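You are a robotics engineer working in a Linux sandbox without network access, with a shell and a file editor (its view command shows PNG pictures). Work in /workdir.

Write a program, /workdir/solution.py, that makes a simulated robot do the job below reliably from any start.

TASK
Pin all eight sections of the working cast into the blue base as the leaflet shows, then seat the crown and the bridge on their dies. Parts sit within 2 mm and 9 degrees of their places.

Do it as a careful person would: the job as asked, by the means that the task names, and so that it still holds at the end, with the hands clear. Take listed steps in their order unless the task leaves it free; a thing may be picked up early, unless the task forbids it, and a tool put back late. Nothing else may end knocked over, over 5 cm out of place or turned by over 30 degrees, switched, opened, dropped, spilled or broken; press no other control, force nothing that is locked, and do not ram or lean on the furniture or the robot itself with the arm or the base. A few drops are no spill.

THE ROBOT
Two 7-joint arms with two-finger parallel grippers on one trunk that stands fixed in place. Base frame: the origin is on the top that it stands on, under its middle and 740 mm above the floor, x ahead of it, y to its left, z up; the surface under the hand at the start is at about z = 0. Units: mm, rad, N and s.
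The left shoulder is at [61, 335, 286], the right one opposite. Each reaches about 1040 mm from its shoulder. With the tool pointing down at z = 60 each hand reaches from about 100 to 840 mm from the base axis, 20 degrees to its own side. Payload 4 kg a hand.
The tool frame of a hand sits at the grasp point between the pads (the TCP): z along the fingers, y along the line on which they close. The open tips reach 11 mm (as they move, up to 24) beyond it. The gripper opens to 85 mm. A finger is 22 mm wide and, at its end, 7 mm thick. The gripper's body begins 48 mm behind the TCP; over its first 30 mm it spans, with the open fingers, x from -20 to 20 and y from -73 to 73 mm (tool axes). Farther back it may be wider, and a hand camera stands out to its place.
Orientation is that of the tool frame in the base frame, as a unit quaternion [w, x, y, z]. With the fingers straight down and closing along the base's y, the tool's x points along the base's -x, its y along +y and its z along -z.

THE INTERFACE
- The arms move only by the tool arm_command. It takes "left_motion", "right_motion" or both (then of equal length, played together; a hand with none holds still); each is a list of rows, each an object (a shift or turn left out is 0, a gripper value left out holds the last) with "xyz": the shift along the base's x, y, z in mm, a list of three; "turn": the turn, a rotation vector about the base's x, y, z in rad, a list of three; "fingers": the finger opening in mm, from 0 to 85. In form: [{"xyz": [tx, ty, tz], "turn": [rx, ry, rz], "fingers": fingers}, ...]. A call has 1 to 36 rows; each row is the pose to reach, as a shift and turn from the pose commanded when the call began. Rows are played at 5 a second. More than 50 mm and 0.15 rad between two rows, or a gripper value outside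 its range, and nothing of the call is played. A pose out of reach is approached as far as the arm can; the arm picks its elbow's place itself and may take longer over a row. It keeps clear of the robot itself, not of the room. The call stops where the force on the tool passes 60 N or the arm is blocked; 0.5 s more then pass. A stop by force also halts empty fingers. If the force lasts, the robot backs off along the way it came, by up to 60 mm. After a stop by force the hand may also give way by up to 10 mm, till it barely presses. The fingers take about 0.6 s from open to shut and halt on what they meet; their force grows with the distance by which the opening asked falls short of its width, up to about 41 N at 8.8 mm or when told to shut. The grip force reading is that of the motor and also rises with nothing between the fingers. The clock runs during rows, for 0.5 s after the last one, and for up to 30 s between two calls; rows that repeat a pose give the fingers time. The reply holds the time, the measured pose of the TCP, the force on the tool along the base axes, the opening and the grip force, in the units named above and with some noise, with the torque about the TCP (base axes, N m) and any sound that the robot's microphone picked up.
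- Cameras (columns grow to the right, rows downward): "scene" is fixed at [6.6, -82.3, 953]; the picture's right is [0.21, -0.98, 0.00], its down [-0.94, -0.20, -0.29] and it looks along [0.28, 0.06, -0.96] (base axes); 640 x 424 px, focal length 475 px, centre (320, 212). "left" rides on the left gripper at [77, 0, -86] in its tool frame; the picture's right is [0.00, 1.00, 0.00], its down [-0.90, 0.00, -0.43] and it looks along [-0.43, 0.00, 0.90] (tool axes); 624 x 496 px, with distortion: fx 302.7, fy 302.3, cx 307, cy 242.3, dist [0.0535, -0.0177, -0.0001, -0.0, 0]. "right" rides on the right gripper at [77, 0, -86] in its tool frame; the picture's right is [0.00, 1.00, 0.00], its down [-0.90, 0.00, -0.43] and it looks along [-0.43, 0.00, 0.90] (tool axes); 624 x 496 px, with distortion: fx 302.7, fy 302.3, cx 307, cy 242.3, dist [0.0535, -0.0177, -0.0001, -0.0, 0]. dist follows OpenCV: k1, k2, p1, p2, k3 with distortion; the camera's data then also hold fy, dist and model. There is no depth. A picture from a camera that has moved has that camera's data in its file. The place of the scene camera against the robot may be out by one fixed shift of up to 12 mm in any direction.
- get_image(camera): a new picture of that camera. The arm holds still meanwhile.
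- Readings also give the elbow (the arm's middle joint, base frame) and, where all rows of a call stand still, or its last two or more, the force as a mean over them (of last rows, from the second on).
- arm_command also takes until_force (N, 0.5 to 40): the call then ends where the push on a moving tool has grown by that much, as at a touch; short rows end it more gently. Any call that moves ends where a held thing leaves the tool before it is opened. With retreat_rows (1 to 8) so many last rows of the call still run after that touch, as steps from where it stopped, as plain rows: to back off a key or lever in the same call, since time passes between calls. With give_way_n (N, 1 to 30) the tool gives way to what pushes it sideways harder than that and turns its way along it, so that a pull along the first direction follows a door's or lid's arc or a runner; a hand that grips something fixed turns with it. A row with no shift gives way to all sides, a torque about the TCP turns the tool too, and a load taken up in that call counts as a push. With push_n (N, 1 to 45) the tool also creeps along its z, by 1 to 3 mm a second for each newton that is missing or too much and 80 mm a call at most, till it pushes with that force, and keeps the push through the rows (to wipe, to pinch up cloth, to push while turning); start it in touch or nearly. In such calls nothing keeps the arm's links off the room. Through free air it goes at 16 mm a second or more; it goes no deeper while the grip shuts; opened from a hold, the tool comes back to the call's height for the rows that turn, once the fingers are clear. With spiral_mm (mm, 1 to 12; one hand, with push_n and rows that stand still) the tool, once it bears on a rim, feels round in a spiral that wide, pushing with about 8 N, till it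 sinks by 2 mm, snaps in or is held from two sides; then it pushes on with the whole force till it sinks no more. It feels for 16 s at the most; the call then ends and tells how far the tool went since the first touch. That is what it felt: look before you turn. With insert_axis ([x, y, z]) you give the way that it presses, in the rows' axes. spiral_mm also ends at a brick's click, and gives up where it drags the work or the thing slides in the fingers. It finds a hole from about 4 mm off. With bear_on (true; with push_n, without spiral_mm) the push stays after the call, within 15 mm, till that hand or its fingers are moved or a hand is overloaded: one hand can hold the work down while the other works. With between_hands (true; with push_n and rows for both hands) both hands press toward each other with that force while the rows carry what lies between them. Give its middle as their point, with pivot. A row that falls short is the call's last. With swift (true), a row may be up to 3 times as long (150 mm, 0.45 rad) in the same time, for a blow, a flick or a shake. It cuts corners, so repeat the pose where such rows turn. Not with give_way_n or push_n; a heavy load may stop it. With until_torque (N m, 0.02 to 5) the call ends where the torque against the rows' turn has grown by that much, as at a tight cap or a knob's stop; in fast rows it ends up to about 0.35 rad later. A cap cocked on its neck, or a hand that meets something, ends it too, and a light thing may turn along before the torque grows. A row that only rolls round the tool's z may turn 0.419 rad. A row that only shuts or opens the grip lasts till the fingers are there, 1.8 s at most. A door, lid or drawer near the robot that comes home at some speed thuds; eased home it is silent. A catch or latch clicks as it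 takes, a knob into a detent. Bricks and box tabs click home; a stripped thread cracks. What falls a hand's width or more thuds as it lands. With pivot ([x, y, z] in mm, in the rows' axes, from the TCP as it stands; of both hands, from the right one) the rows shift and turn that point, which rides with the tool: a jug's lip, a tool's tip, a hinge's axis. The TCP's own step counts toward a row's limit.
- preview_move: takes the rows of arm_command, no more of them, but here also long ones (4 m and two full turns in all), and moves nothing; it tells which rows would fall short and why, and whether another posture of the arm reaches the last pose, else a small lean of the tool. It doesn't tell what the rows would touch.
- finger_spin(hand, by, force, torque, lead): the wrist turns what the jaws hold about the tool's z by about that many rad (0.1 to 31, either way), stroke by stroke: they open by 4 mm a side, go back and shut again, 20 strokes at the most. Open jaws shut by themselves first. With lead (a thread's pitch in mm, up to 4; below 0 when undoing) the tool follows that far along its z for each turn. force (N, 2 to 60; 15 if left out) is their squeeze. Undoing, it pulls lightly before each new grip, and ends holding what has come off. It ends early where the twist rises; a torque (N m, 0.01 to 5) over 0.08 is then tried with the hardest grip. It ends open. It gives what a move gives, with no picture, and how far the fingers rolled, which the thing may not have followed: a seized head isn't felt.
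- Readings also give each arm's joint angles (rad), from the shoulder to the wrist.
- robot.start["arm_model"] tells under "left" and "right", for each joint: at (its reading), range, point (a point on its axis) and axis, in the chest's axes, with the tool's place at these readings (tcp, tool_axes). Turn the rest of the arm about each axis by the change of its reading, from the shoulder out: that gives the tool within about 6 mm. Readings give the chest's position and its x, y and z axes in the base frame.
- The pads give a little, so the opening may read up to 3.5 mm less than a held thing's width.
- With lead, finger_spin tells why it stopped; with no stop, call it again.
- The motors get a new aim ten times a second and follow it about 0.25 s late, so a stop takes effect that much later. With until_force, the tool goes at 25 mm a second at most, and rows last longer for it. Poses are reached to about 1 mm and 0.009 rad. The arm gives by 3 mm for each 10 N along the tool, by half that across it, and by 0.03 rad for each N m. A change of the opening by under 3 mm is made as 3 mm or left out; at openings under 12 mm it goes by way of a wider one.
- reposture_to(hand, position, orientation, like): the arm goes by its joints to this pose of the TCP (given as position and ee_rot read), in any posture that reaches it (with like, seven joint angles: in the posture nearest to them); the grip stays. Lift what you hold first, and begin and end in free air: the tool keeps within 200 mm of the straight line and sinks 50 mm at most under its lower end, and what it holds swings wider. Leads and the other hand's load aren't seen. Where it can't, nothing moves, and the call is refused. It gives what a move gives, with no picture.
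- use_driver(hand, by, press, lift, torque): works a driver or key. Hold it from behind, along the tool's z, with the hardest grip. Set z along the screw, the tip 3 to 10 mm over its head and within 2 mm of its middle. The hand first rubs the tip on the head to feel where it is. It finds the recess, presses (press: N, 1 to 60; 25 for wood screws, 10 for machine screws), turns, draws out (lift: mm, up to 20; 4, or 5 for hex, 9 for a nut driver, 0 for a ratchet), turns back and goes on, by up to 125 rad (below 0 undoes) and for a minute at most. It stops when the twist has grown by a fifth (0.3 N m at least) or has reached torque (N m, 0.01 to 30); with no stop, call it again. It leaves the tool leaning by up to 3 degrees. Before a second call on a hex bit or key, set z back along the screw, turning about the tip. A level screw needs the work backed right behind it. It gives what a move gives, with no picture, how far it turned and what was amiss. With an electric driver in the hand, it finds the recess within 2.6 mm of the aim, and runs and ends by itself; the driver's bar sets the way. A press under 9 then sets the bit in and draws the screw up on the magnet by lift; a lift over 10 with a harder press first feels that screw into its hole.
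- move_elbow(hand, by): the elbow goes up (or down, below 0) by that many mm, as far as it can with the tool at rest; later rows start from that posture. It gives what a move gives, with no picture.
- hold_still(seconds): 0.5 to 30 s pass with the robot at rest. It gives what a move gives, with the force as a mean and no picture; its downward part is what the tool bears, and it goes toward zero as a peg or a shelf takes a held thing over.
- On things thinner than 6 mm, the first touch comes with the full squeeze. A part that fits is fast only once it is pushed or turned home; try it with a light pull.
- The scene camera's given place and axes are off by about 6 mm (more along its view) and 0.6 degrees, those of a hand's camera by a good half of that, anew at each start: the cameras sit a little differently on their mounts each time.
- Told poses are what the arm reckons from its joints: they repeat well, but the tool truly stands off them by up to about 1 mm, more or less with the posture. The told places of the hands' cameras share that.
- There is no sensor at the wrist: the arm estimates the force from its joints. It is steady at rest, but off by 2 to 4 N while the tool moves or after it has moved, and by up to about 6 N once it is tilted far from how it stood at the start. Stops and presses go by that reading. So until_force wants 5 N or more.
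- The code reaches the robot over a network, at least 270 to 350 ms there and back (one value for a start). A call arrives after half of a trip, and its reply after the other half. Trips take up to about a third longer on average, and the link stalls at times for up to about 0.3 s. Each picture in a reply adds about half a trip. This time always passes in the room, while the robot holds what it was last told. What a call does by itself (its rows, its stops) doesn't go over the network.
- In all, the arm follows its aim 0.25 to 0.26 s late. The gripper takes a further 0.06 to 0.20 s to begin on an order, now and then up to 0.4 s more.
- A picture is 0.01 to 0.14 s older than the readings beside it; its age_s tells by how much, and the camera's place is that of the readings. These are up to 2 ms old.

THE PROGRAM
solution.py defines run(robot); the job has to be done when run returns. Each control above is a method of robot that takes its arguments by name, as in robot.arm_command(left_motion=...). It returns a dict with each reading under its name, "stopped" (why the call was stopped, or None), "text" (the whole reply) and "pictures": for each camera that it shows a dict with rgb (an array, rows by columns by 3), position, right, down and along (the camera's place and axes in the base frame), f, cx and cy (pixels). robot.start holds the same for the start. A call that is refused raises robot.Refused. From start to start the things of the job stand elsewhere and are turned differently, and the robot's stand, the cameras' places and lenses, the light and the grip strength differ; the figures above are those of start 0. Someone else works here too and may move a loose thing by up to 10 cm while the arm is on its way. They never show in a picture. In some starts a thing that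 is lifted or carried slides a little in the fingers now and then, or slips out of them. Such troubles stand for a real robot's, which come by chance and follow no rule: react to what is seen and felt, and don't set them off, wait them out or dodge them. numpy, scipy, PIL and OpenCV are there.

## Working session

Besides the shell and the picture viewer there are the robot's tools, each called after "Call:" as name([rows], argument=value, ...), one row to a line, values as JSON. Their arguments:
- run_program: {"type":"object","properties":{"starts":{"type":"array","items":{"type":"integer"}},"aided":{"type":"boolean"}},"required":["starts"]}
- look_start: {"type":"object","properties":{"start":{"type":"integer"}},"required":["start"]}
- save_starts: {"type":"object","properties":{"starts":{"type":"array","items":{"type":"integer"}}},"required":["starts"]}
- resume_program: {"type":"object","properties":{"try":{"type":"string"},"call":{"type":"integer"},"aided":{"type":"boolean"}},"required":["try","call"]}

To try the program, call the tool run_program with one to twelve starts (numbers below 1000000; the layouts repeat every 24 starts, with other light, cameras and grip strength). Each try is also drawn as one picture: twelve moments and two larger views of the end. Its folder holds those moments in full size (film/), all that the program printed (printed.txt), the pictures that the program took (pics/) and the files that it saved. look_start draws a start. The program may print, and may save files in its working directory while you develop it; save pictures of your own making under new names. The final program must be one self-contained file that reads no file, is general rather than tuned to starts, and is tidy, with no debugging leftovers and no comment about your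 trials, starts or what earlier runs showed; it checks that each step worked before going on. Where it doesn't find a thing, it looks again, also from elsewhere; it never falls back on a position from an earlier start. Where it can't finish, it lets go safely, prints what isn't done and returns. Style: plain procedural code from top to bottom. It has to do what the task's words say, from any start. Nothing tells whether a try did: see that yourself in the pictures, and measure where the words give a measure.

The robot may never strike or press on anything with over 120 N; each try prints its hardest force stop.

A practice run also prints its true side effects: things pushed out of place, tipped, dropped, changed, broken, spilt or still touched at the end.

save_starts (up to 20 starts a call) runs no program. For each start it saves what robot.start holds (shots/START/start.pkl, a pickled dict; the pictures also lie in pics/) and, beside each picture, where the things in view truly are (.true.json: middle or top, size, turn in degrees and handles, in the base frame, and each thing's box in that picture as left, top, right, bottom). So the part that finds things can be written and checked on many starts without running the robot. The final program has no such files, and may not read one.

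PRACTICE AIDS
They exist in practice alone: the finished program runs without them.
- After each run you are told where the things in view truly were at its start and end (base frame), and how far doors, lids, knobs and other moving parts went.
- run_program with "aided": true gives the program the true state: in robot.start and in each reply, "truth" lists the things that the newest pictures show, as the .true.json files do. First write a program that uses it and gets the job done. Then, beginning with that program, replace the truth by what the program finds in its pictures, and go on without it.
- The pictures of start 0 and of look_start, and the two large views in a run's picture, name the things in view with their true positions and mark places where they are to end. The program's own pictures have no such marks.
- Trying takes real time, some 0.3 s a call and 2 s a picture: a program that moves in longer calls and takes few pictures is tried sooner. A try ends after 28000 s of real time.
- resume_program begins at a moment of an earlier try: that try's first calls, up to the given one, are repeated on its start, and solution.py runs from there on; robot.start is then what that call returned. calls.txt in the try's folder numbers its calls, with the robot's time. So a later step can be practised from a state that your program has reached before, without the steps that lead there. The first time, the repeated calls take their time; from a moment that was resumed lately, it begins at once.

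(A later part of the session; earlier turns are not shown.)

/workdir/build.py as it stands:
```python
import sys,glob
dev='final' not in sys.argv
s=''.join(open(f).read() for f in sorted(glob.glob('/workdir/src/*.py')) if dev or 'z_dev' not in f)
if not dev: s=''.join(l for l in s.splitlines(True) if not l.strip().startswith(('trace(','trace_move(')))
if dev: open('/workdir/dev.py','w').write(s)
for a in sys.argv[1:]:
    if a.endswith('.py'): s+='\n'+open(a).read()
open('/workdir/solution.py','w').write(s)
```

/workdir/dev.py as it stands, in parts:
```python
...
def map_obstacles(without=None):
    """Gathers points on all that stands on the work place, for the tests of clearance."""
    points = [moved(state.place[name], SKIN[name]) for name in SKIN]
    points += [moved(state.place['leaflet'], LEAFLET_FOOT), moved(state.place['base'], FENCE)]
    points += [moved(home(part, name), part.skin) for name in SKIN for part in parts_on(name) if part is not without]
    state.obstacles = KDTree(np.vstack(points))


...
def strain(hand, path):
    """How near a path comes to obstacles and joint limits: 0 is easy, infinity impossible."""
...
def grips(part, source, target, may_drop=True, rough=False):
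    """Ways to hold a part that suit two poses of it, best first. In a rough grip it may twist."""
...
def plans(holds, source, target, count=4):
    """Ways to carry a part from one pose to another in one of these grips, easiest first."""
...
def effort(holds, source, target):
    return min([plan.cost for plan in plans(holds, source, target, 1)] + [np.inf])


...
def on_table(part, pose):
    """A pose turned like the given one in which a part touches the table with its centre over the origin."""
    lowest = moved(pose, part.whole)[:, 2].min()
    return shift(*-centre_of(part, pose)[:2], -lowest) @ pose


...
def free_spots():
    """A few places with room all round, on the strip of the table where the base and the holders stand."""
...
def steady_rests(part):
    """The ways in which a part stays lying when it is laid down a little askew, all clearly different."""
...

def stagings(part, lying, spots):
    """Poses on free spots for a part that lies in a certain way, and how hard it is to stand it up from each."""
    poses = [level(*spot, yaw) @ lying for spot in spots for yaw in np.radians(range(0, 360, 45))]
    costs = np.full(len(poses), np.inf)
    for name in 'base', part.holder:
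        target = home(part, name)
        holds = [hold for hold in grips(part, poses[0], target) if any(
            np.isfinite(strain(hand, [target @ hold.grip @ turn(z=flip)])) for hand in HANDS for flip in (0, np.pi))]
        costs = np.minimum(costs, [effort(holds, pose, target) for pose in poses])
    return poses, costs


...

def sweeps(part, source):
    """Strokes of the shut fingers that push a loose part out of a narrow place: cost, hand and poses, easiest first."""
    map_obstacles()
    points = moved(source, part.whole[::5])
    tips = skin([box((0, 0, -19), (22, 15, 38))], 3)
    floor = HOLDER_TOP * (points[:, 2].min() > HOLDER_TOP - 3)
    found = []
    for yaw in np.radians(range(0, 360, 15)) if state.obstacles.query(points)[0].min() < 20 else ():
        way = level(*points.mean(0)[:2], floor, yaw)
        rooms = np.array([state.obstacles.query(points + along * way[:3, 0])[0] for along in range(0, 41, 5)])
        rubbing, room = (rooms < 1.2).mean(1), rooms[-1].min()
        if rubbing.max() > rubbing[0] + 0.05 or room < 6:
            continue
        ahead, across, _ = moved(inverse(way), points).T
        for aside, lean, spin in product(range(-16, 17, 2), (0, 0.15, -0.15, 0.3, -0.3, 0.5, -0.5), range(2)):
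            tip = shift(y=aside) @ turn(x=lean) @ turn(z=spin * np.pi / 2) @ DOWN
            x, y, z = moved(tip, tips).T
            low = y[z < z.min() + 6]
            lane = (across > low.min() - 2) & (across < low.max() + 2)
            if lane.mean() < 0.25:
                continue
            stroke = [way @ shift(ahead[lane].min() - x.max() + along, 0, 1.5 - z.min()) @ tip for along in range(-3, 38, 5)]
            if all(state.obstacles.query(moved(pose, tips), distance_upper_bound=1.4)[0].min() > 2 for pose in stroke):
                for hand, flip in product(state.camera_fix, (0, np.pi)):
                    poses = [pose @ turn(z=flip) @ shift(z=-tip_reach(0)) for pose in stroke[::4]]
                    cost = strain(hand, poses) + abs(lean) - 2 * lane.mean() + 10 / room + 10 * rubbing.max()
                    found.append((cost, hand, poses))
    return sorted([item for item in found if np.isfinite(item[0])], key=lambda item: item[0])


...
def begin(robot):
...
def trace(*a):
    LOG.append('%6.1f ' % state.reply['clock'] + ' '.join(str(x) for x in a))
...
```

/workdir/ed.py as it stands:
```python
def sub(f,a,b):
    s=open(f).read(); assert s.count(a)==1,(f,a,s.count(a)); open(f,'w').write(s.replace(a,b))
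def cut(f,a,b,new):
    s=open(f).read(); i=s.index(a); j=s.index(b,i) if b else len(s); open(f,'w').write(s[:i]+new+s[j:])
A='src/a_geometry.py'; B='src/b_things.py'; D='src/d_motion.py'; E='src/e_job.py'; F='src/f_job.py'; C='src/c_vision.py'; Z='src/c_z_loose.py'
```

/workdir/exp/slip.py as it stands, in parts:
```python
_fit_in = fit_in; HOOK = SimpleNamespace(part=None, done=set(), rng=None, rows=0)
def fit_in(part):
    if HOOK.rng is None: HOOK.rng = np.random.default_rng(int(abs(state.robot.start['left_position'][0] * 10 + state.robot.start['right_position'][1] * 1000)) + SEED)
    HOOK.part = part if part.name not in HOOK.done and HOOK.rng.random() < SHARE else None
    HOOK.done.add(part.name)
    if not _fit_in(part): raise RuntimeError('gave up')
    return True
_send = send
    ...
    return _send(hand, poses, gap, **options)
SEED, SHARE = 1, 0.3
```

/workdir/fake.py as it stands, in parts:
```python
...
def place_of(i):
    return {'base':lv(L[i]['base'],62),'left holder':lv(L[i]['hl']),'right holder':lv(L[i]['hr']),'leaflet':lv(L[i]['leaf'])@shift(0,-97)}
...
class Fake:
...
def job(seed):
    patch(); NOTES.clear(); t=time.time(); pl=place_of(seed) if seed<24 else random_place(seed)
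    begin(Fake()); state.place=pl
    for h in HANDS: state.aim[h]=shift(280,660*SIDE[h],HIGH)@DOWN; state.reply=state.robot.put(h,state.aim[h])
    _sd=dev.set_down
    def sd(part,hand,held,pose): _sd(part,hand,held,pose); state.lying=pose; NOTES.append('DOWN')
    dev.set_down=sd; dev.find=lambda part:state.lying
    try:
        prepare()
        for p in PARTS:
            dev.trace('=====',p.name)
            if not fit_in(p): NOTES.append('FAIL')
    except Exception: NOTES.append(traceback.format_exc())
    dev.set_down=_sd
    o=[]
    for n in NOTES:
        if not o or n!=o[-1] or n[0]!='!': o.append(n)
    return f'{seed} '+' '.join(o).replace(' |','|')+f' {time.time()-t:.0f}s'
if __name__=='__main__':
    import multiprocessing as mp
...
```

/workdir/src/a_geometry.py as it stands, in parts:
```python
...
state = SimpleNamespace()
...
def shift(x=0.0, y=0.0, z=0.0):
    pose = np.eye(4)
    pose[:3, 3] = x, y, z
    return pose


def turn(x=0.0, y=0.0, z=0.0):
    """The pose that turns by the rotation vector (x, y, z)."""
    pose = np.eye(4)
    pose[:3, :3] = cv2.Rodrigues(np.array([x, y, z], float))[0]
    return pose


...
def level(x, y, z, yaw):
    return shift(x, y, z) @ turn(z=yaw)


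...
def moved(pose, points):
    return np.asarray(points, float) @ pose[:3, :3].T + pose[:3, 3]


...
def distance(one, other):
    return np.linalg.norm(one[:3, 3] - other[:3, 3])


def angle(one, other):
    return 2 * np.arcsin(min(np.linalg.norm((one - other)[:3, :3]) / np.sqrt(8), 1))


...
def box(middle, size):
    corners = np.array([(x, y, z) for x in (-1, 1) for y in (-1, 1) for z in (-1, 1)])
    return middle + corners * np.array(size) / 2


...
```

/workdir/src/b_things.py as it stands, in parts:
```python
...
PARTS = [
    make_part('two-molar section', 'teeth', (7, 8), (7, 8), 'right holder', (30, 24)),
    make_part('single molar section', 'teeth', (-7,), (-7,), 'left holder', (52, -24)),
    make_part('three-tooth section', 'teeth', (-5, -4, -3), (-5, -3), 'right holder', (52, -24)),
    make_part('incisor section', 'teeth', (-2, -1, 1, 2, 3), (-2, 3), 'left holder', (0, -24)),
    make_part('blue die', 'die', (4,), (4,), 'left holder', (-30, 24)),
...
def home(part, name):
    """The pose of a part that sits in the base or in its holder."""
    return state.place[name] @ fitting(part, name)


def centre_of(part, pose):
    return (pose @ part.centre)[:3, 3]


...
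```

```bash
cd /workdir && python - <<'E'
from ed import *
cut(F,"def stagings(","def sweeps(",'''def stand_up_costs(part, poses):
    """How hard it is to stand a part up from each of some poses in which it lies the same way up."""
    costs = np.full(len(poses), np.inf)
    for name in 'base', part.holder:
        target = home(part, name)
        holds = [hold for hold in grips(part, poses[0], target)
                 if any(np.isfinite(strain(hand, [target @ hold.grip @ turn(z=flip)]))
                        for hand in HANDS for flip in (0, np.pi))]
        costs = np.minimum(costs, [effort(holds, pose, target) for pose in poses])
    return costs


def topples(part, source, lying):
    """Poses that take less turning than a way of lying, and from which a part falls into it; each with its risk."""
    now, then = source[2, :3], lying[2, :3]
    found = []
    for via in [now] if now @ then > -0.8 else [(0, 0, 1)] if part.pins else [(1, 0, 0), (-1, 0, 0)]:
        axis = np.cross(via, then)
        poses = [on_table(part, lying @ turn(*tilt * axis / np.linalg.norm(axis))) for tilt in np.arange(0, 2, 0.04)]
        brink = np.argmax(np.diff([centre_of(part, pose)[2] for pose in poses])[6:] < 0) + 6
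        found += [(2 + rise / 4, shift(z=rise) @ poses[brink - 6]) for rise in (0, 6, 12)]
    return found


def relay(part, source):
    """Lays a part on a free spot, turned so that it can be stood up from there, or nearer to that.

    Tells whether there was a way to try.
    """
    ways = steady_rests(part)
    frames = [level(*spot, yaw) for spot in free_spots() for yaw in np.radians(range(0, 360, 45))]
    staged = [stand_up_costs(part, [frame @ lying for frame in frames]) for lying in ways]
    nearest = max(ways, key=lambda lying: lying[2, :3] @ source[2, :3])
    options, best = [], 40
    for lying, costs in sorted(zip(ways, staged), key=lambda item: item[1].min()):
        detour = min(later.min() + 12 - 6 * lying[2, :3] @ other[2, :3] for other, later in zip(ways, staged))
        detour += 5 * sum(lying[2, :3] @ old[2, :3] > 0.85 for old in state.laid + [source])
        for risk, release in [(0, lying)] + ([] if lying is nearest else topples(part, source, lying)):
            later = np.minimum(costs, detour) + risk
            if later.min() + 2 > best:
                continue
            holds = grips(part, source, frames[0] @ release, may_drop=False, rough=lying is nearest or risk > 0)
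            for cost, frame in sorted(zip(later, frames), key=lambda item: item[0]) if holds else ():
                fresh = all(distance(frame @ lying, old) > 30 or angle(frame @ lying, old) > 0.4 for old in state.laid)
                if fresh and cost + holds[0].cost < best:
                    cost += effort(holds, source, frame @ release)
                    options.append((cost, frame @ lying, frame @ release, holds))
                    best = min(best, cost)
    for cost, lying, release, holds in sorted(options, key=lambda option: option[0])[:3]:
        trace('RELAY', round(cost, 2), lying[:3, 3].round(), lying[2, :3].round(1), round(np.degrees(angle(lying, release))), moved(release, part.whole)[:, 2].min().round(), np.array([min(costs) for costs in staged]))
        if cost < 40 and transfer(part, source, None, release, holds):
            state.laid.append(lying)
            return True
    return False


''')
E
python build.py; cat > t61.py <<'E'
"""For every part and way of lying in the open: the chain of moves planned."""
from fake import *
def one(a):
    lay,k,i=a
    begin(Fake()); state.place=place_of(lay); state.camera_fix={h:np.zeros(6) for h in HANDS}; part=PARTS[k]; dev.trace=lambda *a:None
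    for p in PARTS[:k]: state.where[p.name]='base'
    state.where[part.name]=None; map_obstacles(); W=steady_rests(part); state.misses,state.misfit,state.laid=0,None,[]
    if i>=len(W): return
    t=time.time(); src=level(*free_spots()[1],1.0)@W[i]; o=f'{lay} {part.name[:7]} {i} {src[2,:3].round(1)}'; box={}
    def transfer(part,source,name,target=None,holds=None):
        nonlocal o
        target=home(part,name) if name else target
        w=plans(holds or grips(part,source,target),source,target)
        if not w: return False
        q=w[0]; state.busy=q.hand; box['to']=name
        ln=[np.degrees(np.arccos(-(p@q.grip)[2,2])) for p in (source,target)]
        o+=f" >{(name or '')[:1]}{q.hand[0]}{q.cost:.0f} w{q.width:.0f} lean{ln[0]:.0f}/{ln[1]:.0f} roll{np.degrees(np.arcsin(abs((target@q.grip)[2,1]))):.0f}"
        if not name: o+=f" h{moved(target,part.whole)[:,2].min():.0f}"; box['t']=target
        return True
    dev.transfer=transfer
    for k in range(6):
        names=['base',part.holder] if src[2,2]>.8 else [part.holder,'base']
        if not (any(transfer(part,src,nm) for nm in names) or relay(part,src)): o+=' STUCK'; break
        if box['to']: break
        src=state.laid[-1]; o+=f" tip{np.degrees(angle(src,box['t'])):.0f} => {int(np.argmax([w[2,:3]@src[2,:3] for w in W]))} |"
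    else: o+=' LOOP'
    return o.replace('[ ','[').replace('  ',' ').replace('  ',' ')+f' {time.time()-t:.0f}s'
if __name__=='__main__':
    import multiprocessing as mp
    for r in mp.Pool(2).imap(one,[(int(sys.argv[1]),k,i) for k in map(int,sys.argv[2:]) for i in range(6)]):
        if r: print(r,flush=True)
E
time python t61.py 5 9 8 4
```

```text
5 bridge 0 [0. 0. 1.] >br3 w12 lean0/0 roll0 2s
5 bridge 1 [-0. -0. -1.] >r7 w12 lean43/61 roll7 h12 tip76 => 0 | >br3 w12 lean0/0 roll0 16s
5 bridge 2 [0.1 -1. 0.2] >r5 w28 lean16/23 roll1 h0 tip41 => 0 | >br3 w12 lean0/0 roll0 21s
5 bridge 3 [0.1 1. -0.2] >r7 w27 lean7/57 roll3 h6 tip39 => 0 | >br3 w12 lean0/0 roll0 25s
5 crown 0 [-0. 0. -1.] >r10 w11 lean48/60 roll4 h12 tip0 => 3 | >ll5 w12 lean40/32 roll0 40s
5 crown 1 [0. 0. 1.] >br3 w12 lean0/0 roll0 1s
5 crown 2 [-1. 0. 0.3] >ll5 w12 lean48/24 roll0 0s
5 crown 3 [1. 0. 0.3] >r3 w12 lean1/1 roll1 h0 tip0 => 3 | >ll5 w12 lean40/32 roll0 39s
5 crown 4 [0. -1. -0.1] >l6 w11 lean49/7 roll1 h0 tip41 => 1 | >bl2 w12 lean0/0 roll0 46s
5 crown 5 [0. 1. -0.2] >lr8 w11 lean60/40 roll0 0s
5 blue di 0 [1. -0.1 0. ] >r3 w15 lean5/5 roll5 h0 tip0 => 0 | >ll6 w15 lean58/32 roll0 7s
5 blue di 1 [-1. -0.1 -0. ] >r10 w32 lean48/34 roll20 h12 tip9 => 2 | >br9 w9 lean57/56 roll0 13s
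5 blue di 2 [0. -0.9 -0.4] >r3 w9 lean1/1 roll0 h0 tip0 => 2 | >br9 w9 lean57/56 roll0 9s
5 blue di 3 [-0. 0.9 -0.4] >r5 w8 lean2/47 roll46 h6 tip48 => 0 | >ll6 w15 lean58/32 roll0 9s
real	2m0.048s
user	3m49.453s
sys	0m0.300s
```

```bash
cd /workdir && sed -i 's/lay,k,i=a/lay,k,i,yaw=a/; s/free_spots()\[1\],1.0)/free_spots()[int(yaw)%3],yaw)/' t61.py && cat > t62.py <<'E'
from t61 import *
if __name__=='__main__':
    import multiprocessing as mp
    A=[(int(a.split(',')[0]),int(a.split(',')[1]),int(a.split(',')[2]),y) for a in sys.argv[1:] for y in (0.,1.6,3.1,4.7)]
    for r in mp.Pool(2).imap(one,A):
        if r: print(r,flush=True)
E
time python t62.py 5,4,1 5,6,1 5,6,2 5,3,1 5,2,2 5,5,1
```

```text
5 blue di 1 [-1. -0.1 -0. ] >r8 w15 lean58/46 roll1 h0 tip76 => 0 | >ll6 w15 lean58/32 roll0 9s
5 blue di 1 [-1. -0.1 -0. ] >r7 w15 lean50/54 roll1 h0 tip76 => 0 | >r2 w15 lean5/5 roll5 h0 tip0 => 0 | >ll6 w15 lean58/32 roll0 22s
5 blue di 1 [-1. -0.1 -0. ] >r10 w32 lean32/47 roll20 h12 tip9 => 2 | >br9 w9 lean57/56 roll0 13s
5 blue di 1 [-1. -0.1 -0. ] >r6 w15 lean58/46 roll1 h0 tip76 => 0 | >ll6 w15 lean58/32 roll0 7s
5 green d 1 [-1. -0.1 0. ] >r7 w15 lean58/44 roll1 h0 tip78 => 0 | >ll5 w15 lean50/40 roll0 11s
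5 green d 1 [-1. -0.1 0. ] >r6 w15 lean42/60 roll1 h0 tip78 => 0 | >r2 w15 lean7/7 roll6 h0 tip0 => 0 | >ll5 w15 lean50/40 roll0 24s
5 green d 1 [-1. -0.1 0. ] >l9 w15 lean32/70 roll0 h12 tip78 => 0 | >ll5 w15 lean50/40 roll0 12s
5 green d 1 [-1. -0.1 0. ] >r5 w15 lean58/44 roll1 h0 tip78 => 0 | >ll5 w15 lean50/40 roll0 9s
5 green d 2 [-0. -0.9 -0.4] >r4 w12 lean1/46 roll46 h6 tip39 => 0 | >ll5 w15 lean50/40 roll0 13s
5 green d 2 [-0. -0.9 -0.4] >r4 w12 lean1/46 roll46 h6 tip39 => 0 | >ll5 w15 lean50/40 roll0 12s
5 green d 2 [-0. -0.9 -0.4] >r4 w12 lean1/46 roll46 h6 tip39 => 0 | >ll5 w15 lean50/40 roll0 11s
5 green d 2 [-0. -0.9 -0.4] >r4 w12 lean1/46 roll46 h6 tip39 => 0 | >ll5 w15 lean50/40 roll0 10s
5 incisor 1 [0.1 -1. -0.2] >r5 w49 lean28/37 roll1 h0 tip0 => 0 | >r4 w19 lean28/31 roll31 h0 tip44 => 2 | >lr8 w49 lean64/40 roll0 17s
5 incisor 1 [0.1 -1. -0.2] >r5 w49 lean28/37 roll1 h0 tip0 => 0 | >r4 w19 lean28/31 roll31 h0 tip44 => 2 | >lr8 w49 lean64/40 roll0 19s
5 incisor 1 [0.1 -1. -0.2] >r5 w49 lean28/37 roll1 h0 tip0 => 0 | >r4 w19 lean28/31 roll31 h0 tip44 => 2 | >lr8 w49 lean64/40 roll0 23s
5 incisor 1 [0.1 -1. -0.2] >r6 w49 lean20/45 roll1 h0 tip0 => 0 | >r4 w19 lean28/31 roll31 h0 tip44 => 2 | >lr8 w49 lean64/40 roll0 16s
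5 three-t 2 [-0. 1. -0.2] >r12 w35 lean48/37 roll6 h0 tip21 => 0 | >rr4 w15 lean46/48 roll0 20s
5 three-t 2 [-0. 1. -0.2] >r12 w35 lean32/53 roll7 h0 tip21 => 0 | >rr5 w15 lean46/48 roll0 18s
5 three-t 2 [-0. 1. -0.2] >r10 w39 lean32/54 roll26 h6 tip23 => 3 | >rl6 w15 lean60/32 roll0 18s
5 three-t 2 [-0. 1. -0.2] >r12 w35 lean48/37 roll5 h0 tip21 => 0 | >rr4 w15 lean46/48 roll0 16s
5 toothle 1 [-1. -0.1 0. ] >r6 w15 lean42/60 roll1 h0 tip78 => 0 | >rr6 w15 lean42/48 roll0 14s
5 toothle 1 [-1. -0.1 0. ] >r6 w15 lean42/60 roll1 h0 tip78 => 0 | >rr6 w15 lean42/48 roll0 14s
5 toothle 1 [-1. -0.1 0. ] >r9 w26 lean48/27 roll1 h6 tip21 => 3 | >rr5 w8 lean50/40 roll0 14s
5 toothle 1 [-1. -0.1 0. ] >r6 w15 lean58/44 roll1 h0 tip78 => 0 | >rr6 w15 lean50/40 roll0 12s
real	3m0.412s
user	5m53.624s
sys	0m0.215s
```

```bash
cd /workdir && python - <<'E'
s=open('exp/slip.py').read()
s=s.replace("HOOK.rng.random() < SHARE","HOOK.rng.random() < SHARE[part.kind]")
s=s.replace("""    if not _fit_in(part): raise RuntimeError('gave up')
    return True""","""    if part.name in HOOK.failed: return False
    if not _fit_in(part):
        HOOK.failed.add(part.name); trace('GAVE UP'); return False
    return True""").replace("rows=0)","rows=0, failed=set())")
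s=s.replace("SEED, SHARE = 1, 0.3","SEED, SHARE = 2, dict(cap=1, die=0.25, bare=0.1, teeth=0.05)")
open('exp/slip.py','w').write(s)
E
python build.py exp/slip.py && python -c "import ast;ast.parse(open('solution.py').read())" && cat rec.py
```

```text
import sys,glob,re,pickle
from off import KEY
pat=sys.argv[1]; only=sys.argv[2] if len(sys.argv)>2 else ''; lim=int(sys.argv[3]) if len(sys.argv)>3 else 400
for d in sorted(glob.glob('/workdir/runs/'+pat+'*'),key=lambda d:int(d.split('start')[1])):
    L=open(d+'/log.txt').read().split('\n'); S=pickle.load(open(d+'/shots.pkl','rb'))
    part=None; out=''; pic=0; hooked=False
    def flush():
        if hooked and only in part: print(d.split('start')[1],part,out if len(out)<lim else out[:lim]+' …'+out[-40:])
    for l in L:
        w=l[7:].strip()
        if w.startswith('====='): flush(); part=w[6:]; out=''; hooked=False
        elif w.startswith('pic'): pic=int(w.split()[1])
        elif w.startswith('HOOK') or 'left the tool' in w: hooked=True; out=' drop'+re.sub(r'[. ]+',' ',w[4:] if w[0]=='H' else w[5:26])
        elif w.startswith('spot'): out+=' s'+w.split()[-1]
        elif w.startswith('LOOSE'):
            t=next((t for s in S[pic::-1][:3] for t in s['truth'] or [] if part in KEY and KEY[part] in t['name']),None)
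            out+=f" #{pic}L"+re.sub(r'array|[(),]|\.\d*(?=[ ,\]])|(?<=[\[ ]) +','',w[5:].replace(' 0.',' ',1))+(' T'+str([round(x) for x in t['centre']]).replace(',','') if t else ' T?')
        elif w.startswith('plan'): out+=' '+w.split()[2][0]+w.split()[1][:3]
        elif w.startswith('LEFT'): out+=' in'+re.search(r'\] (\S+)',w).group(1)
        elif w.startswith('refit'): out+=' rf'+w.split()[-1]
        elif w.startswith('preview') and 'ok' not in w[:11]: out+='!'
        elif re.match('[A-Z]{3}|refused',w): out+=' '+w.split()[0]
        elif w.startswith('mv') and ('limit' in w or 'blocked' in w): out+=' FORCE'
    flush()
```

Call:
run_program(starts=[76,77,78,80,81,82,83,84,85,86,87,88], aided=true)

```text
start 76: the program ran to its end; ended at 1714 s after 746 calls; force stops 0; side effects: none; picture: runs/032_start76/film.png
truly, at the start (base frame, mm): incisor section middle [75.0, -160.0, 26.0], turned -41.0 degrees; single molar section middle [116.0, -192.0, 24.0], turned -41.0 degrees; zirconia bridge middle [280.0, -409.0, 32.0], turned -10.0 degrees; toothless section middle [330.0, -418.0, 20.0], turned -10.0 degrees; three-tooth section middle [382.0, -427.0, 26.0], turned -10.0 degrees; red-tipped die middle [309.0, -365.0, 23.0], turned -10.0 degrees; two-molar section middle [368.0, -376.0, 24.0], turned -10.0 degrees; leaflet middle [383.0, -87.0, 133.0], turned -58.0 degrees; die holder middle [335.0, -394.0, 17.0], turned -10.0 degrees; die hardener bottle middle [709.0, -197.0, 55.0], turned -51.0 degrees
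truly, at the end (base frame, mm): green-tipped die middle [270.0, -197.0, 67.0], turned 36.0 degrees; incisor section middle [230.0, -200.0, 70.0], turned -37.0 degrees; single molar section middle [235.0, -145.0, 68.0], turned -132.0 degrees; blue-tipped die middle [253.0, -205.0, 67.0], turned 16.0 degrees; metal crown middle [227.0, -155.0, 82.0], turned 55.0 degrees; toothless section middle [261.0, -202.0, 64.0], turned 27.0 degrees; three-tooth section middle [220.0, -171.0, 70.0], turned -105.0 degrees; red-tipped die middle [227.0, -155.0, 67.0], turned -125.0 degrees; two-molar section middle [283.0, -185.0, 68.0], turned 42.0 degrees
All sections, the crown and the bridge are seated.

start 77: the program ran to its end; ended at 1103 s after 525 calls; force stops 0; side effects: none; picture: runs/032_start77/film.png
truly, at the start (base frame, mm): green-tipped die middle [14.0, -131.0, 23.0], turned -42.0 degrees; incisor section middle [51.0, -168.0, 26.0], turned -42.0 degrees; blue-tipped die middle [62.0, -110.0, 23.0], turned -42.0 degrees; zirconia bridge middle [199.0, -327.0, 32.0], turned -40.0 degrees; toothless section middle [238.0, -360.0, 20.0], turned -40.0 degrees; three-tooth section middle [278.0, -394.0, 26.0], turned -40.0 degrees; red-tipped die middle [246.0, -304.0, 23.0], turned -40.0 degrees; two-molar section middle [292.0, -343.0, 24.0], turned -40.0 degrees; leaflet middle [332.0, 23.0, 133.0], turned -38.0 degrees; die holder middle [254.0, -342.0, 17.0], turned -40.0 degrees
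truly, at the end (base frame, mm): green-tipped die middle [270.0, -197.0, 67.0], turned 35.0 degrees; incisor section middle [230.0, -200.0, 70.0], turned -37.0 degrees; single molar section middle [235.0, -146.0, 68.0], turned -131.0 degrees; blue-tipped die middle [253.0, -205.0, 67.0], turned 17.0 degrees; metal crown middle [227.0, -155.0, 83.0], turned -36.0 degrees; zirconia bridge middle [262.0, -201.0, 82.0], turned 25.0 degrees; toothless section middle [261.0, -202.0, 64.0], turned 26.0 degrees; three-tooth section middle [220.0, -172.0, 70.0], turned -105.0 degrees; red-tipped die middle [228.0, -155.0, 67.0], turned -126.0 degrees; two-molar section middle [283.0, -186.0, 68.0], turned 42.0 degrees
All sections, the crown and the bridge are seated.

start 78: the program ran to its end; ended at 2884 s after 1181 calls; force stops 0; side effects: none; picture: runs/032_start78/film.png
truly, at the start (base frame, mm): green-tipped die middle [199.0, 170.0, 23.0], turned -101.0 degrees; incisor section middle [186.0, 120.0, 26.0], turned -101.0 degrees; single molar section middle [179.0, 68.0, 24.0], turned -101.0 degrees; zirconia bridge middle [91.0, -121.0, 32.0], turned -89.0 degrees; three-tooth section middle [92.0, -224.0, 26.0], turned -89.0 degrees; red-tipped die middle [139.0, -141.0, 23.0], turned -89.0 degrees; two-molar section middle [140.0, -201.0, 24.0], turned -89.0 degrees; leaflet middle [461.0, -128.0, 133.0], turned -99.0 degrees; die hardener bottle middle [562.0, -440.0, 55.0], turned -96.0 degrees; die holder middle [213.0, 115.0, 17.0], turned -101.0 degrees; dowel pins box middle [542.0, -570.0, 25.0], turned -87.0 degrees
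truly, at the end (base frame, mm): green-tipped die middle [251.0, -130.0, 67.0], turned -10.0 degrees; incisor section middle [221.0, -104.0, 70.0], turned -83.0 degrees; single molar section middle [263.0, -69.0, 68.0], turned -177.0 degrees; blue-tipped die middle [234.0, -124.0, 67.0], turned -29.0 degrees; metal crown middle [252.0, -70.0, 82.0], turned -171.0 degrees; zirconia bridge middle [244.0, -127.0, 82.0], turned -22.0 degrees; toothless section middle [242.0, -128.0, 64.0], turned -18.0 degrees; three-tooth section middle [234.0, -76.0, 70.0], turned -150.0 degrees; red-tipped die middle [252.0, -70.0, 67.0], turned -170.0 degrees; two-molar section middle [269.0, -132.0, 68.0], turned -4.0 degrees
All sections, the crown and the bridge are seated.

start 80: the program ran to its end; ended at 3184 s after 1474 calls; force stops 0; side effects: none; picture: runs/032_start80/film.png
truly, at the start (base frame, mm): green-tipped die middle [164.0, -23.0, 23.0], turned -73.0 degrees; incisor section middle [176.0, -73.0, 26.0], turned -73.0 degrees; single molar section middle [194.0, -122.0, 24.0], turned -73.0 degrees; blue-tipped die middle [216.0, -30.0, 23.0], turned -73.0 degrees; metal crown middle [234.0, -87.0, 32.0], turned -73.0 degrees; zirconia bridge middle [262.0, -308.0, 32.0], turned -114.0 degrees; toothless section middle [241.0, -355.0, 20.0], turned -114.0 degrees; three-tooth section middle [219.0, -402.0, 26.0], turned -114.0 degrees; red-tipped die middle [297.0, -347.0, 23.0], turned -114.0 degrees; two-molar section middle [272.0, -401.0, 24.0], turned -114.0 degrees; die hardener bottle middle [562.0, -540.0, 55.0], turned -96.0 degrees; dowel pins box middle [542.0, -670.0, 25.0], turned -87.0 degrees; leaflet middle [466.0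, -237.0, 133.0], turned -87.0 degrees; die holder middle [263.0, -364.0, 17.0], turned -114.0 degrees; die holder middle [202.0, -65.0, 17.0], turned -73.0 degrees
truly, at the end (base frame, mm): green-tipped die middle [296.0, -348.0, 23.0], turned -115.0 degrees; incisor section middle [221.0, -204.0, 70.0], turned -82.0 degrees; single molar section middle [263.0, -169.0, 68.0], turned -177.0 degrees; metal crown middle [234.0, -87.0, 32.0], turned -73.0 degrees; zirconia bridge middle [262.0, -309.0, 32.0], turned -114.0 degrees; toothless section middle [259.0, -185.0, 69.0], turned -56.0 degrees; three-tooth section middle [234.0, -177.0, 70.0], turned -150.0 degrees; red-tipped die middle [303.0, -334.0, 30.0], turned 73.0 degrees; two-molar section middle [269.0, -231.0, 68.0], turned -3.0 degrees; dowel pins box middle [542.0, -670.0, 25.0], turned -87.0 degrees
Not seated: toothless section, green die, red die, crown, bridge

start 81: the program ran to its end; ended at 2039 s after 869 calls; force stops 0; side effects: none; picture: runs/032_start81/film.png
truly, at the start (base frame, mm): green-tipped die middle [166.0, 69.0, 23.0], turned -114.0 degrees; incisor section middle [143.0, 23.0, 26.0], turned -113.0 degrees; single molar section middle [124.0, -26.0, 24.0], turned -114.0 degrees; blue-tipped die middle [201.0, 30.0, 23.0], turned -114.0 degrees; metal crown middle [177.0, -25.0, 32.0], turned -114.0 degrees; zirconia bridge middle [166.0, -358.0, 32.0], turned -87.0 degrees; three-tooth section middle [170.0, -461.0, 26.0], turned -87.0 degrees; red-tipped die middle [215.0, -376.0, 23.0], turned -87.0 degrees; two-molar section middle [217.0, -436.0, 24.0], turned -87.0 degrees; leaflet middle [434.0, -195.0, 133.0], turned -99.0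 degrees; die hardener bottle middle [562.0, -540.0, 55.0], turned -96.0 degrees; dowel pins box middle [542.0, -670.0, 25.0], turned -87.0 degrees; die holder middle [192.0, -407.0, 17.0], turned -87.0 degrees
truly, at the end (base frame, mm): green-tipped die middle [252.0, -230.0, 67.0], turned -10.0 degrees; incisor section middle [222.0, -204.0, 70.0], turned -82.0 degrees; single molar section middle [263.0, -169.0, 68.0], turned -177.0 degrees; blue-tipped die middle [234.0, -224.0, 67.0], turned -28.0 degrees; metal crown middle [252.0, -171.0, 82.0], turned 9.0 degrees; zirconia bridge middle [244.0, -227.0, 82.0], turned -17.0 degrees; toothless section middle [242.0, -228.0, 64.0], turned -19.0 degrees; three-tooth section middle [234.0, -177.0, 70.0], turned -149.0 degrees; red-tipped die middle [252.0, -170.0, 67.0], turned -170.0 degrees; two-molar section middle [269.0, -231.0, 68.0], turned -3.0 degrees; dowel pins box middle [542.0, -670.0, 25.0], turned -87.0 degrees
All sections, the crown and the bridge are seated.

start 82: the program ran to its end; ended at 3338 s after 1391 calls; force stops 0; side effects: none; picture: runs/032_start82/film.png
truly, at the start (base frame, mm): green-tipped die middle [208.0, 14.0, 23.0], turned -71.0 degrees; incisor section middle [222.0, -36.0, 26.0], turned -71.0 degrees; single molar section middle [242.0, -84.0, 24.0], turned -71.0 degrees; blue-tipped die middle [260.0, 9.0, 23.0], turned -71.0 degrees; zirconia bridge middle [207.0, -392.0, 32.0], turned -68.0 degrees; toothless section middle [226.0, -439.0, 20.0], turned -68.0 degrees; three-tooth section middle [246.0, -487.0, 26.0], turned -68.0 degrees; red-tipped die middle [259.0, -393.0, 23.0], turned -68.0 degrees; two-molar section middle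 [282.0, -448.0, 24.0], turned -68.0 degrees; leaflet middle [460.0, -234.0, 133.0], turned -97.0 degrees; die hardener bottle middle [562.0, -540.0, 55.0], turned -96.0 degrees; die holder middle [248.0, -430.0, 17.0], turned -68.0 degrees; dowel pins box middle [542.0, -670.0, 25.0], turned -87.0 degrees; die holder middle [248.0, -27.0, 17.0], turned -71.0 degrees
truly, at the end (base frame, mm): incisor section middle [221.0, -204.0, 70.0], turned -82.0 degrees; single molar section middle [263.0, -169.0, 68.0], turned -177.0 degrees; metal crown middle [333.0, 120.0, 5.0], turned 12.0 degrees; zirconia bridge middle [244.0, -227.0, 82.0], turned -20.0 degrees; three-tooth section middle [234.0, -177.0, 70.0], turned -151.0 degrees; red-tipped die middle [251.0, -170.0, 67.0], turned -170.0 degrees; two-molar section middle [269.0, -232.0, 68.0], turned -3.0 degrees; die holder middle [249.0, -470.0, 17.0], turned -72.0 degrees; dowel pins box middle [542.0, -670.0, 25.0], turned -87.0 degrees
Not seated: crown

start 83: the program ran to its end; ended at 1736 s after 763 calls; force stops 0; side effects: none; picture: runs/032_start83/film.png
truly, at the start (base frame, mm): green-tipped die middle [66.0, -105.0, 23.0], turned -12.0 degrees; incisor section middle [117.0, -119.0, 26.0], turned -12.0 degrees; single molar section middle [168.0, -127.0, 24.0], turned -12.0 degrees; blue-tipped die middle [97.0, -63.0, 23.0], turned -12.0 degrees; metal crown middle [156.0, -75.0, 32.0], turned -12.0 degrees; zirconia bridge middle [215.0, -420.0, 32.0], turned -11.0 degrees; toothless section middle [265.0, -430.0, 20.0], turned -11.0 degrees; three-tooth section middle [317.0, -440.0, 26.0], turned -11.0 degrees; red-tipped die middle [245.0, -377.0, 23.0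], turned -11.0 degrees; two-molar section middle [304.0, -389.0, 24.0], turned -11.0 degrees; leaflet middle [379.0, -29.0, 133.0], turned -47.0 degrees; die holder middle [270.0, -406.0, 17.0], turned -11.0 degrees
truly, at the end (base frame, mm): green-tipped die middle [270.0, -197.0, 67.0], turned 35.0 degrees; incisor section middle [230.0, -200.0, 70.0], turned -37.0 degrees; single molar section middle [235.0, -146.0, 68.0], turned -130.0 degrees; blue-tipped die middle [253.0, -205.0, 67.0], turned 17.0 degrees; metal crown middle [216.0, -124.0, 4.0], turned 33.0 degrees; zirconia bridge middle [262.0, -200.0, 82.0], turned 24.0 degrees; toothless section middle [261.0, -202.0, 64.0], turned 27.0 degrees; three-tooth section middle [220.0, -172.0, 70.0], turned -105.0 degrees; red-tipped die middle [227.0, -155.0, 67.0], turned -126.0 degrees; two-molar section middle [283.0, -186.0, 68.0], turned 41.0 degrees; die holder middle [270.0, -406.0, 17.0], turned -12.0 degrees
Not seated: crown

start 84: the program ran to its end; ended at 3697 s after 1692 calls; force stops 0; side effects: none; picture: runs/032_start84/film.png
truly, at the start (base frame, mm): incisor section middle [145.0, -59.0, 26.0], turned -69.0 degrees; single molar section middle [167.0, -106.0, 24.0], turned -69.0 degrees; blue-tipped die middle [182.0, -12.0, 23.0], turned -69.0 degrees; metal crown middle [204.0, -68.0, 32.0], turned -69.0 degrees; zirconia bridge middle [223.0, -327.0, 32.0], turned -9.0 degrees; toothless section middle [273.0, -336.0, 20.0], turned -9.0 degrees; three-tooth section middle [325.0, -344.0, 26.0], turned -9.0 degrees; red-tipped die middle [252.0, -283.0, 23.0], turned -9.0 degrees; two-molar section middle [311.0, -293.0, 24.0], turned -9.0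 degrees; leaflet middle [422.0, -30.0, 133.0], turned -43.0 degrees; die hardener bottle middle [708.0, -197.0, 55.0], turned -51.0 degrees; die holder middle [277.0, -312.0, 17.0], turned -9.0 degrees; die holder middle [171.0, -49.0, 17.0], turned -69.0 degrees
truly, at the end (base frame, mm): green-tipped die middle [272.0, -78.0, 6.0], turned -110.0 degrees; incisor section middle [305.0, -84.0, 56.0], turned -133.0 degrees; single molar section middle [150.0, -77.0, 5.0], turned 50.0 degrees; blue-tipped die middle [359.0, -95.0, 40.0], turned -131.0 degrees; metal crown middle [326.0, -136.0, 75.0], turned -133.0 degrees; zirconia bridge middle [223.0, -327.0, 32.0], turned -9.0 degrees; toothless section middle [261.0, -202.0, 64.0], turned 26.0 degrees; three-tooth section middle [220.0, -171.0, 70.0], turned -105.0 degrees; red-tipped die middle [227.0, -155.0, 67.0], turned -125.0 degrees; two-molar section middle [283.0, -186.0, 68.0], turned 42.0 degrees
Not seated: single molar section, incisor section, blue die, green die, crown, bridge

start 85: the program ran to its end; ended at 3327 s after 1378 calls; force stops 0; side effects: none; picture: runs/032_start85/film.png
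truly, at the start (base frame, mm): green-tipped die middle [242.0, 13.0, 23.0], turned -117.0 degrees; incisor section middle [215.0, -32.0, 26.0], turned -117.0 degrees; single molar section middle [194.0, -79.0, 24.0], turned -117.0 degrees; blue-tipped die middle [274.0, -28.0, 23.0], turned -117.0 degrees; zirconia bridge middle [219.0, -362.0, 32.0], turned -89.0 degrees; toothless section middle [220.0, -413.0, 20.0], turned -89.0 degrees; red-tipped die middle [268.0, -383.0, 23.0], turned -89.0 degrees; two-molar section middle [268.0, -442.0, 24.0], turned -89.0 degrees; die hardener bottle middle [562.0, -540.0, 55.0], turned -96.0 degrees; dowel pins box middle [542.0, -670.0, 25.0], turned -87.0 degrees; leaflet middle [467.0, -238.0, 133.0], turned -93.0 degrees; die holder middle [244.0, -413.0, 17.0], turned -89.0 degrees; die holder middle [240.0, -44.0, 17.0], turned -117.0 degrees
truly, at the end (base frame, mm): green-tipped die middle [251.0, -230.0, 67.0], turned -10.0 degrees; incisor section middle [222.0, -204.0, 70.0], turned -83.0 degrees; single molar section middle [263.0, -169.0, 68.0], turned -177.0 degrees; blue-tipped die middle [234.0, -224.0, 67.0], turned -28.0 degrees; metal crown middle [252.0, -170.0, 82.0], turned -171.0 degrees; zirconia bridge middle [244.0, -227.0, 82.0], turned -21.0 degrees; toothless section middle [242.0, -228.0, 64.0], turned -19.0 degrees; three-tooth section middle [234.0, -177.0, 70.0], turned -149.0 degrees; red-tipped die middle [252.0, -170.0, 67.0], turned -170.0 degrees; two-molar section middle [269.0, -232.0, 68.0], turned -3.0 degrees; dowel pins box middle [542.0, -670.0, 25.0], turned -87.0 degrees; die holder middle [244.0, -413.0, 17.0], turned -89.0 degrees
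All sections, the crown and the bridge are seated.

start 86: the program ran to its end; ended at 2485 s after 1023 calls; force stops 0; side effects: none; picture: runs/032_start86/film.png
truly, at the start (base frame, mm): green-tipped die middle [191.0, 110.0, 23.0], turned -83.0 degrees; incisor section middle [194.0, 58.0, 26.0], turned -83.0 degrees; single molar section middle [203.0, 7.0, 24.0], turned -83.0 degrees; blue-tipped die middle [241.0, 94.0, 23.0], turned -83.0 degrees; metal crown middle [248.0, 35.0, 32.0], turned -83.0 degrees; zirconia bridge middle [217.0, -253.0, 32.0], turned -126.0 degrees; toothless section middle [187.0, -295.0, 20.0], turned -126.0 degrees; three-tooth section middle [157.0, -337.0, 26.0], turned -126.0 degrees; red-tipped die middle [244.0, -298.0, 23.0], turned -126.0 degrees; two-molar section middle [209.0, -347.0, 24.0], turned -126.0 degrees; leaflet middle [458.0, -199.0, 133.0], turned -89.0 degrees; die hardener bottle middle [512.0, -490.0, 55.0], turned -96.0 degrees; dowel pins box middle [492.0, -620.0, 25.0], turned -87.0 degrees; die holder middle [207.0, -309.0, 17.0], turned -126.0 degrees; die holder middle [221.0, 62.0, 17.0], turned -83.0 degrees
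truly, at the end (base frame, mm): green-tipped die middle [201.0, -180.0, 67.0], turned -11.0 degrees; incisor section middle [172.0, -154.0, 70.0], turned -82.0 degrees; single molar section middle [213.0, -119.0, 68.0], turned -175.0 degrees; blue-tipped die middle [184.0, -174.0, 67.0], turned -29.0 degrees; metal crown middle [324.0, 131.0, 6.0], turned -178.0 degrees; zirconia bridge middle [194.0, -177.0, 82.0], turned -21.0 degrees; toothless section middle [192.0, -178.0, 64.0], turned -19.0 degrees; three-tooth section middle [184.0, -127.0, 70.0], turned -150.0 degrees; red-tipped die middle [202.0, -120.0, 67.0], turned -170.0 degrees; two-molar section middle [219.0, -182.0, 68.0], turned -3.0 degrees; dowel pins box middle [492.0, -620.0, 25.0], turned -87.0 degrees; die hardener bottle middle [512.0, -490.0, 55.0], turned -96.0 degrees
Not seated: crown

start 87: the program ran to its end; ended at 1959 s after 836 calls; force stops 0; side effects: none; picture: runs/032_start87/film.png
truly, at the start (base frame, mm): green-tipped die middle [131.0, -39.0, 23.0], turned -100.0 degrees; incisor section middle [119.0, -90.0, 26.0], turned -100.0 degrees; single molar section middle [113.0, -142.0, 24.0], turned -100.0 degrees; blue-tipped die middle [174.0, -69.0, 23.0], turned -100.0 degrees; zirconia bridge middle [289.0, -341.0, 32.0], turned -96.0 degrees; toothless section middle [284.0, -392.0, 20.0], turned -96.0 degrees; three-tooth section middle [279.0, -444.0, 26.0], turned -96.0 degrees; red-tipped die middle [335.0, -367.0, 23.0], turned -96.0 degrees; two-molar section middle [329.0, -427.0, 24.0], turned -96.0 degrees; die holder middle [308.0, -395.0, 17.0], turned -96.0 degrees; die hardener bottle middle [562.0, -540.0, 55.0],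 turned -96.0 degrees; leaflet middle [490.0, -189.0, 133.0], turned -93.0 degrees; dowel pins box middle [542.0, -670.0, 25.0], turned -87.0 degrees
truly, at the end (base frame, mm): green-tipped die middle [252.0, -230.0, 67.0], turned -10.0 degrees; incisor section middle [221.0, -204.0, 70.0], turned -83.0 degrees; single molar section middle [263.0, -169.0, 68.0], turned -175.0 degrees; blue-tipped die middle [234.0, -224.0, 67.0], turned -29.0 degrees; metal crown middle [251.0, -170.0, 82.0], turned -171.0 degrees; zirconia bridge middle [244.0, -227.0, 82.0], turned -20.0 degrees; toothless section middle [242.0, -227.0, 64.0], turned -19.0 degrees; three-tooth section middle [234.0, -176.0, 70.0], turned -150.0 degrees; red-tipped die middle [251.0, -170.0, 67.0], turned -171.0 degrees; two-molar section middle [269.0, -232.0, 68.0], turned -3.0 degrees; dowel pins box middle [542.0, -670.0, 25.0], turned -87.0 degrees
All sections, the crown and the bridge are seated.

start 88: the program ran to its end; ended at 3045 s after 1341 calls; force stops 0; side effects: none; picture: runs/032_start88/film.png
truly, at the start (base frame, mm): green-tipped die middle [85.0, -145.0, 23.0], turned -71.0 degrees; incisor section middle [99.0, -196.0, 26.0], turned -71.0 degrees; single molar section middle [119.0, -244.0, 24.0], turned -71.0 degrees; blue-tipped die middle [138.0, -151.0, 23.0], turned -71.0 degrees; metal crown middle [157.0, -207.0, 32.0], turned -71.0 degrees; zirconia bridge middle [310.0, -313.0, 32.0], turned -13.0 degrees; toothless section middle [360.0, -324.0, 20.0], turned -13.0 degrees; three-tooth section middle [411.0, -336.0, 26.0], turned -13.0 degrees; red-tipped die middle [341.0, -271.0, 23.0], turned -13.0 degrees; two-molar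 section middle [400.0, -284.0, 24.0], turned -13.0 degrees; leaflet middle [367.0, -19.0, 133.0], turned -48.0 degrees; die holder middle [365.0, -301.0, 17.0], turned -13.0 degrees; die hardener bottle middle [709.0, -197.0, 55.0], turned -51.0 degrees
truly, at the end (base frame, mm): green-tipped die middle [270.0, -197.0, 67.0], turned 34.0 degrees; incisor section middle [230.0, -200.0, 70.0], turned -38.0 degrees; single molar section middle [235.0, -146.0, 68.0], turned -128.0 degrees; metal crown middle [227.0, -155.0, 87.0], turned 144.0 degrees; zirconia bridge middle [263.0, -200.0, 82.0], turned 24.0 degrees; three-tooth section middle [220.0, -172.0, 70.0], turned -105.0 degrees; red-tipped die middle [227.0, -155.0, 67.0], turned -125.0 degrees; two-molar section middle [283.0, -186.0, 68.0], turned 41.0 degrees
Not seated: crown
```

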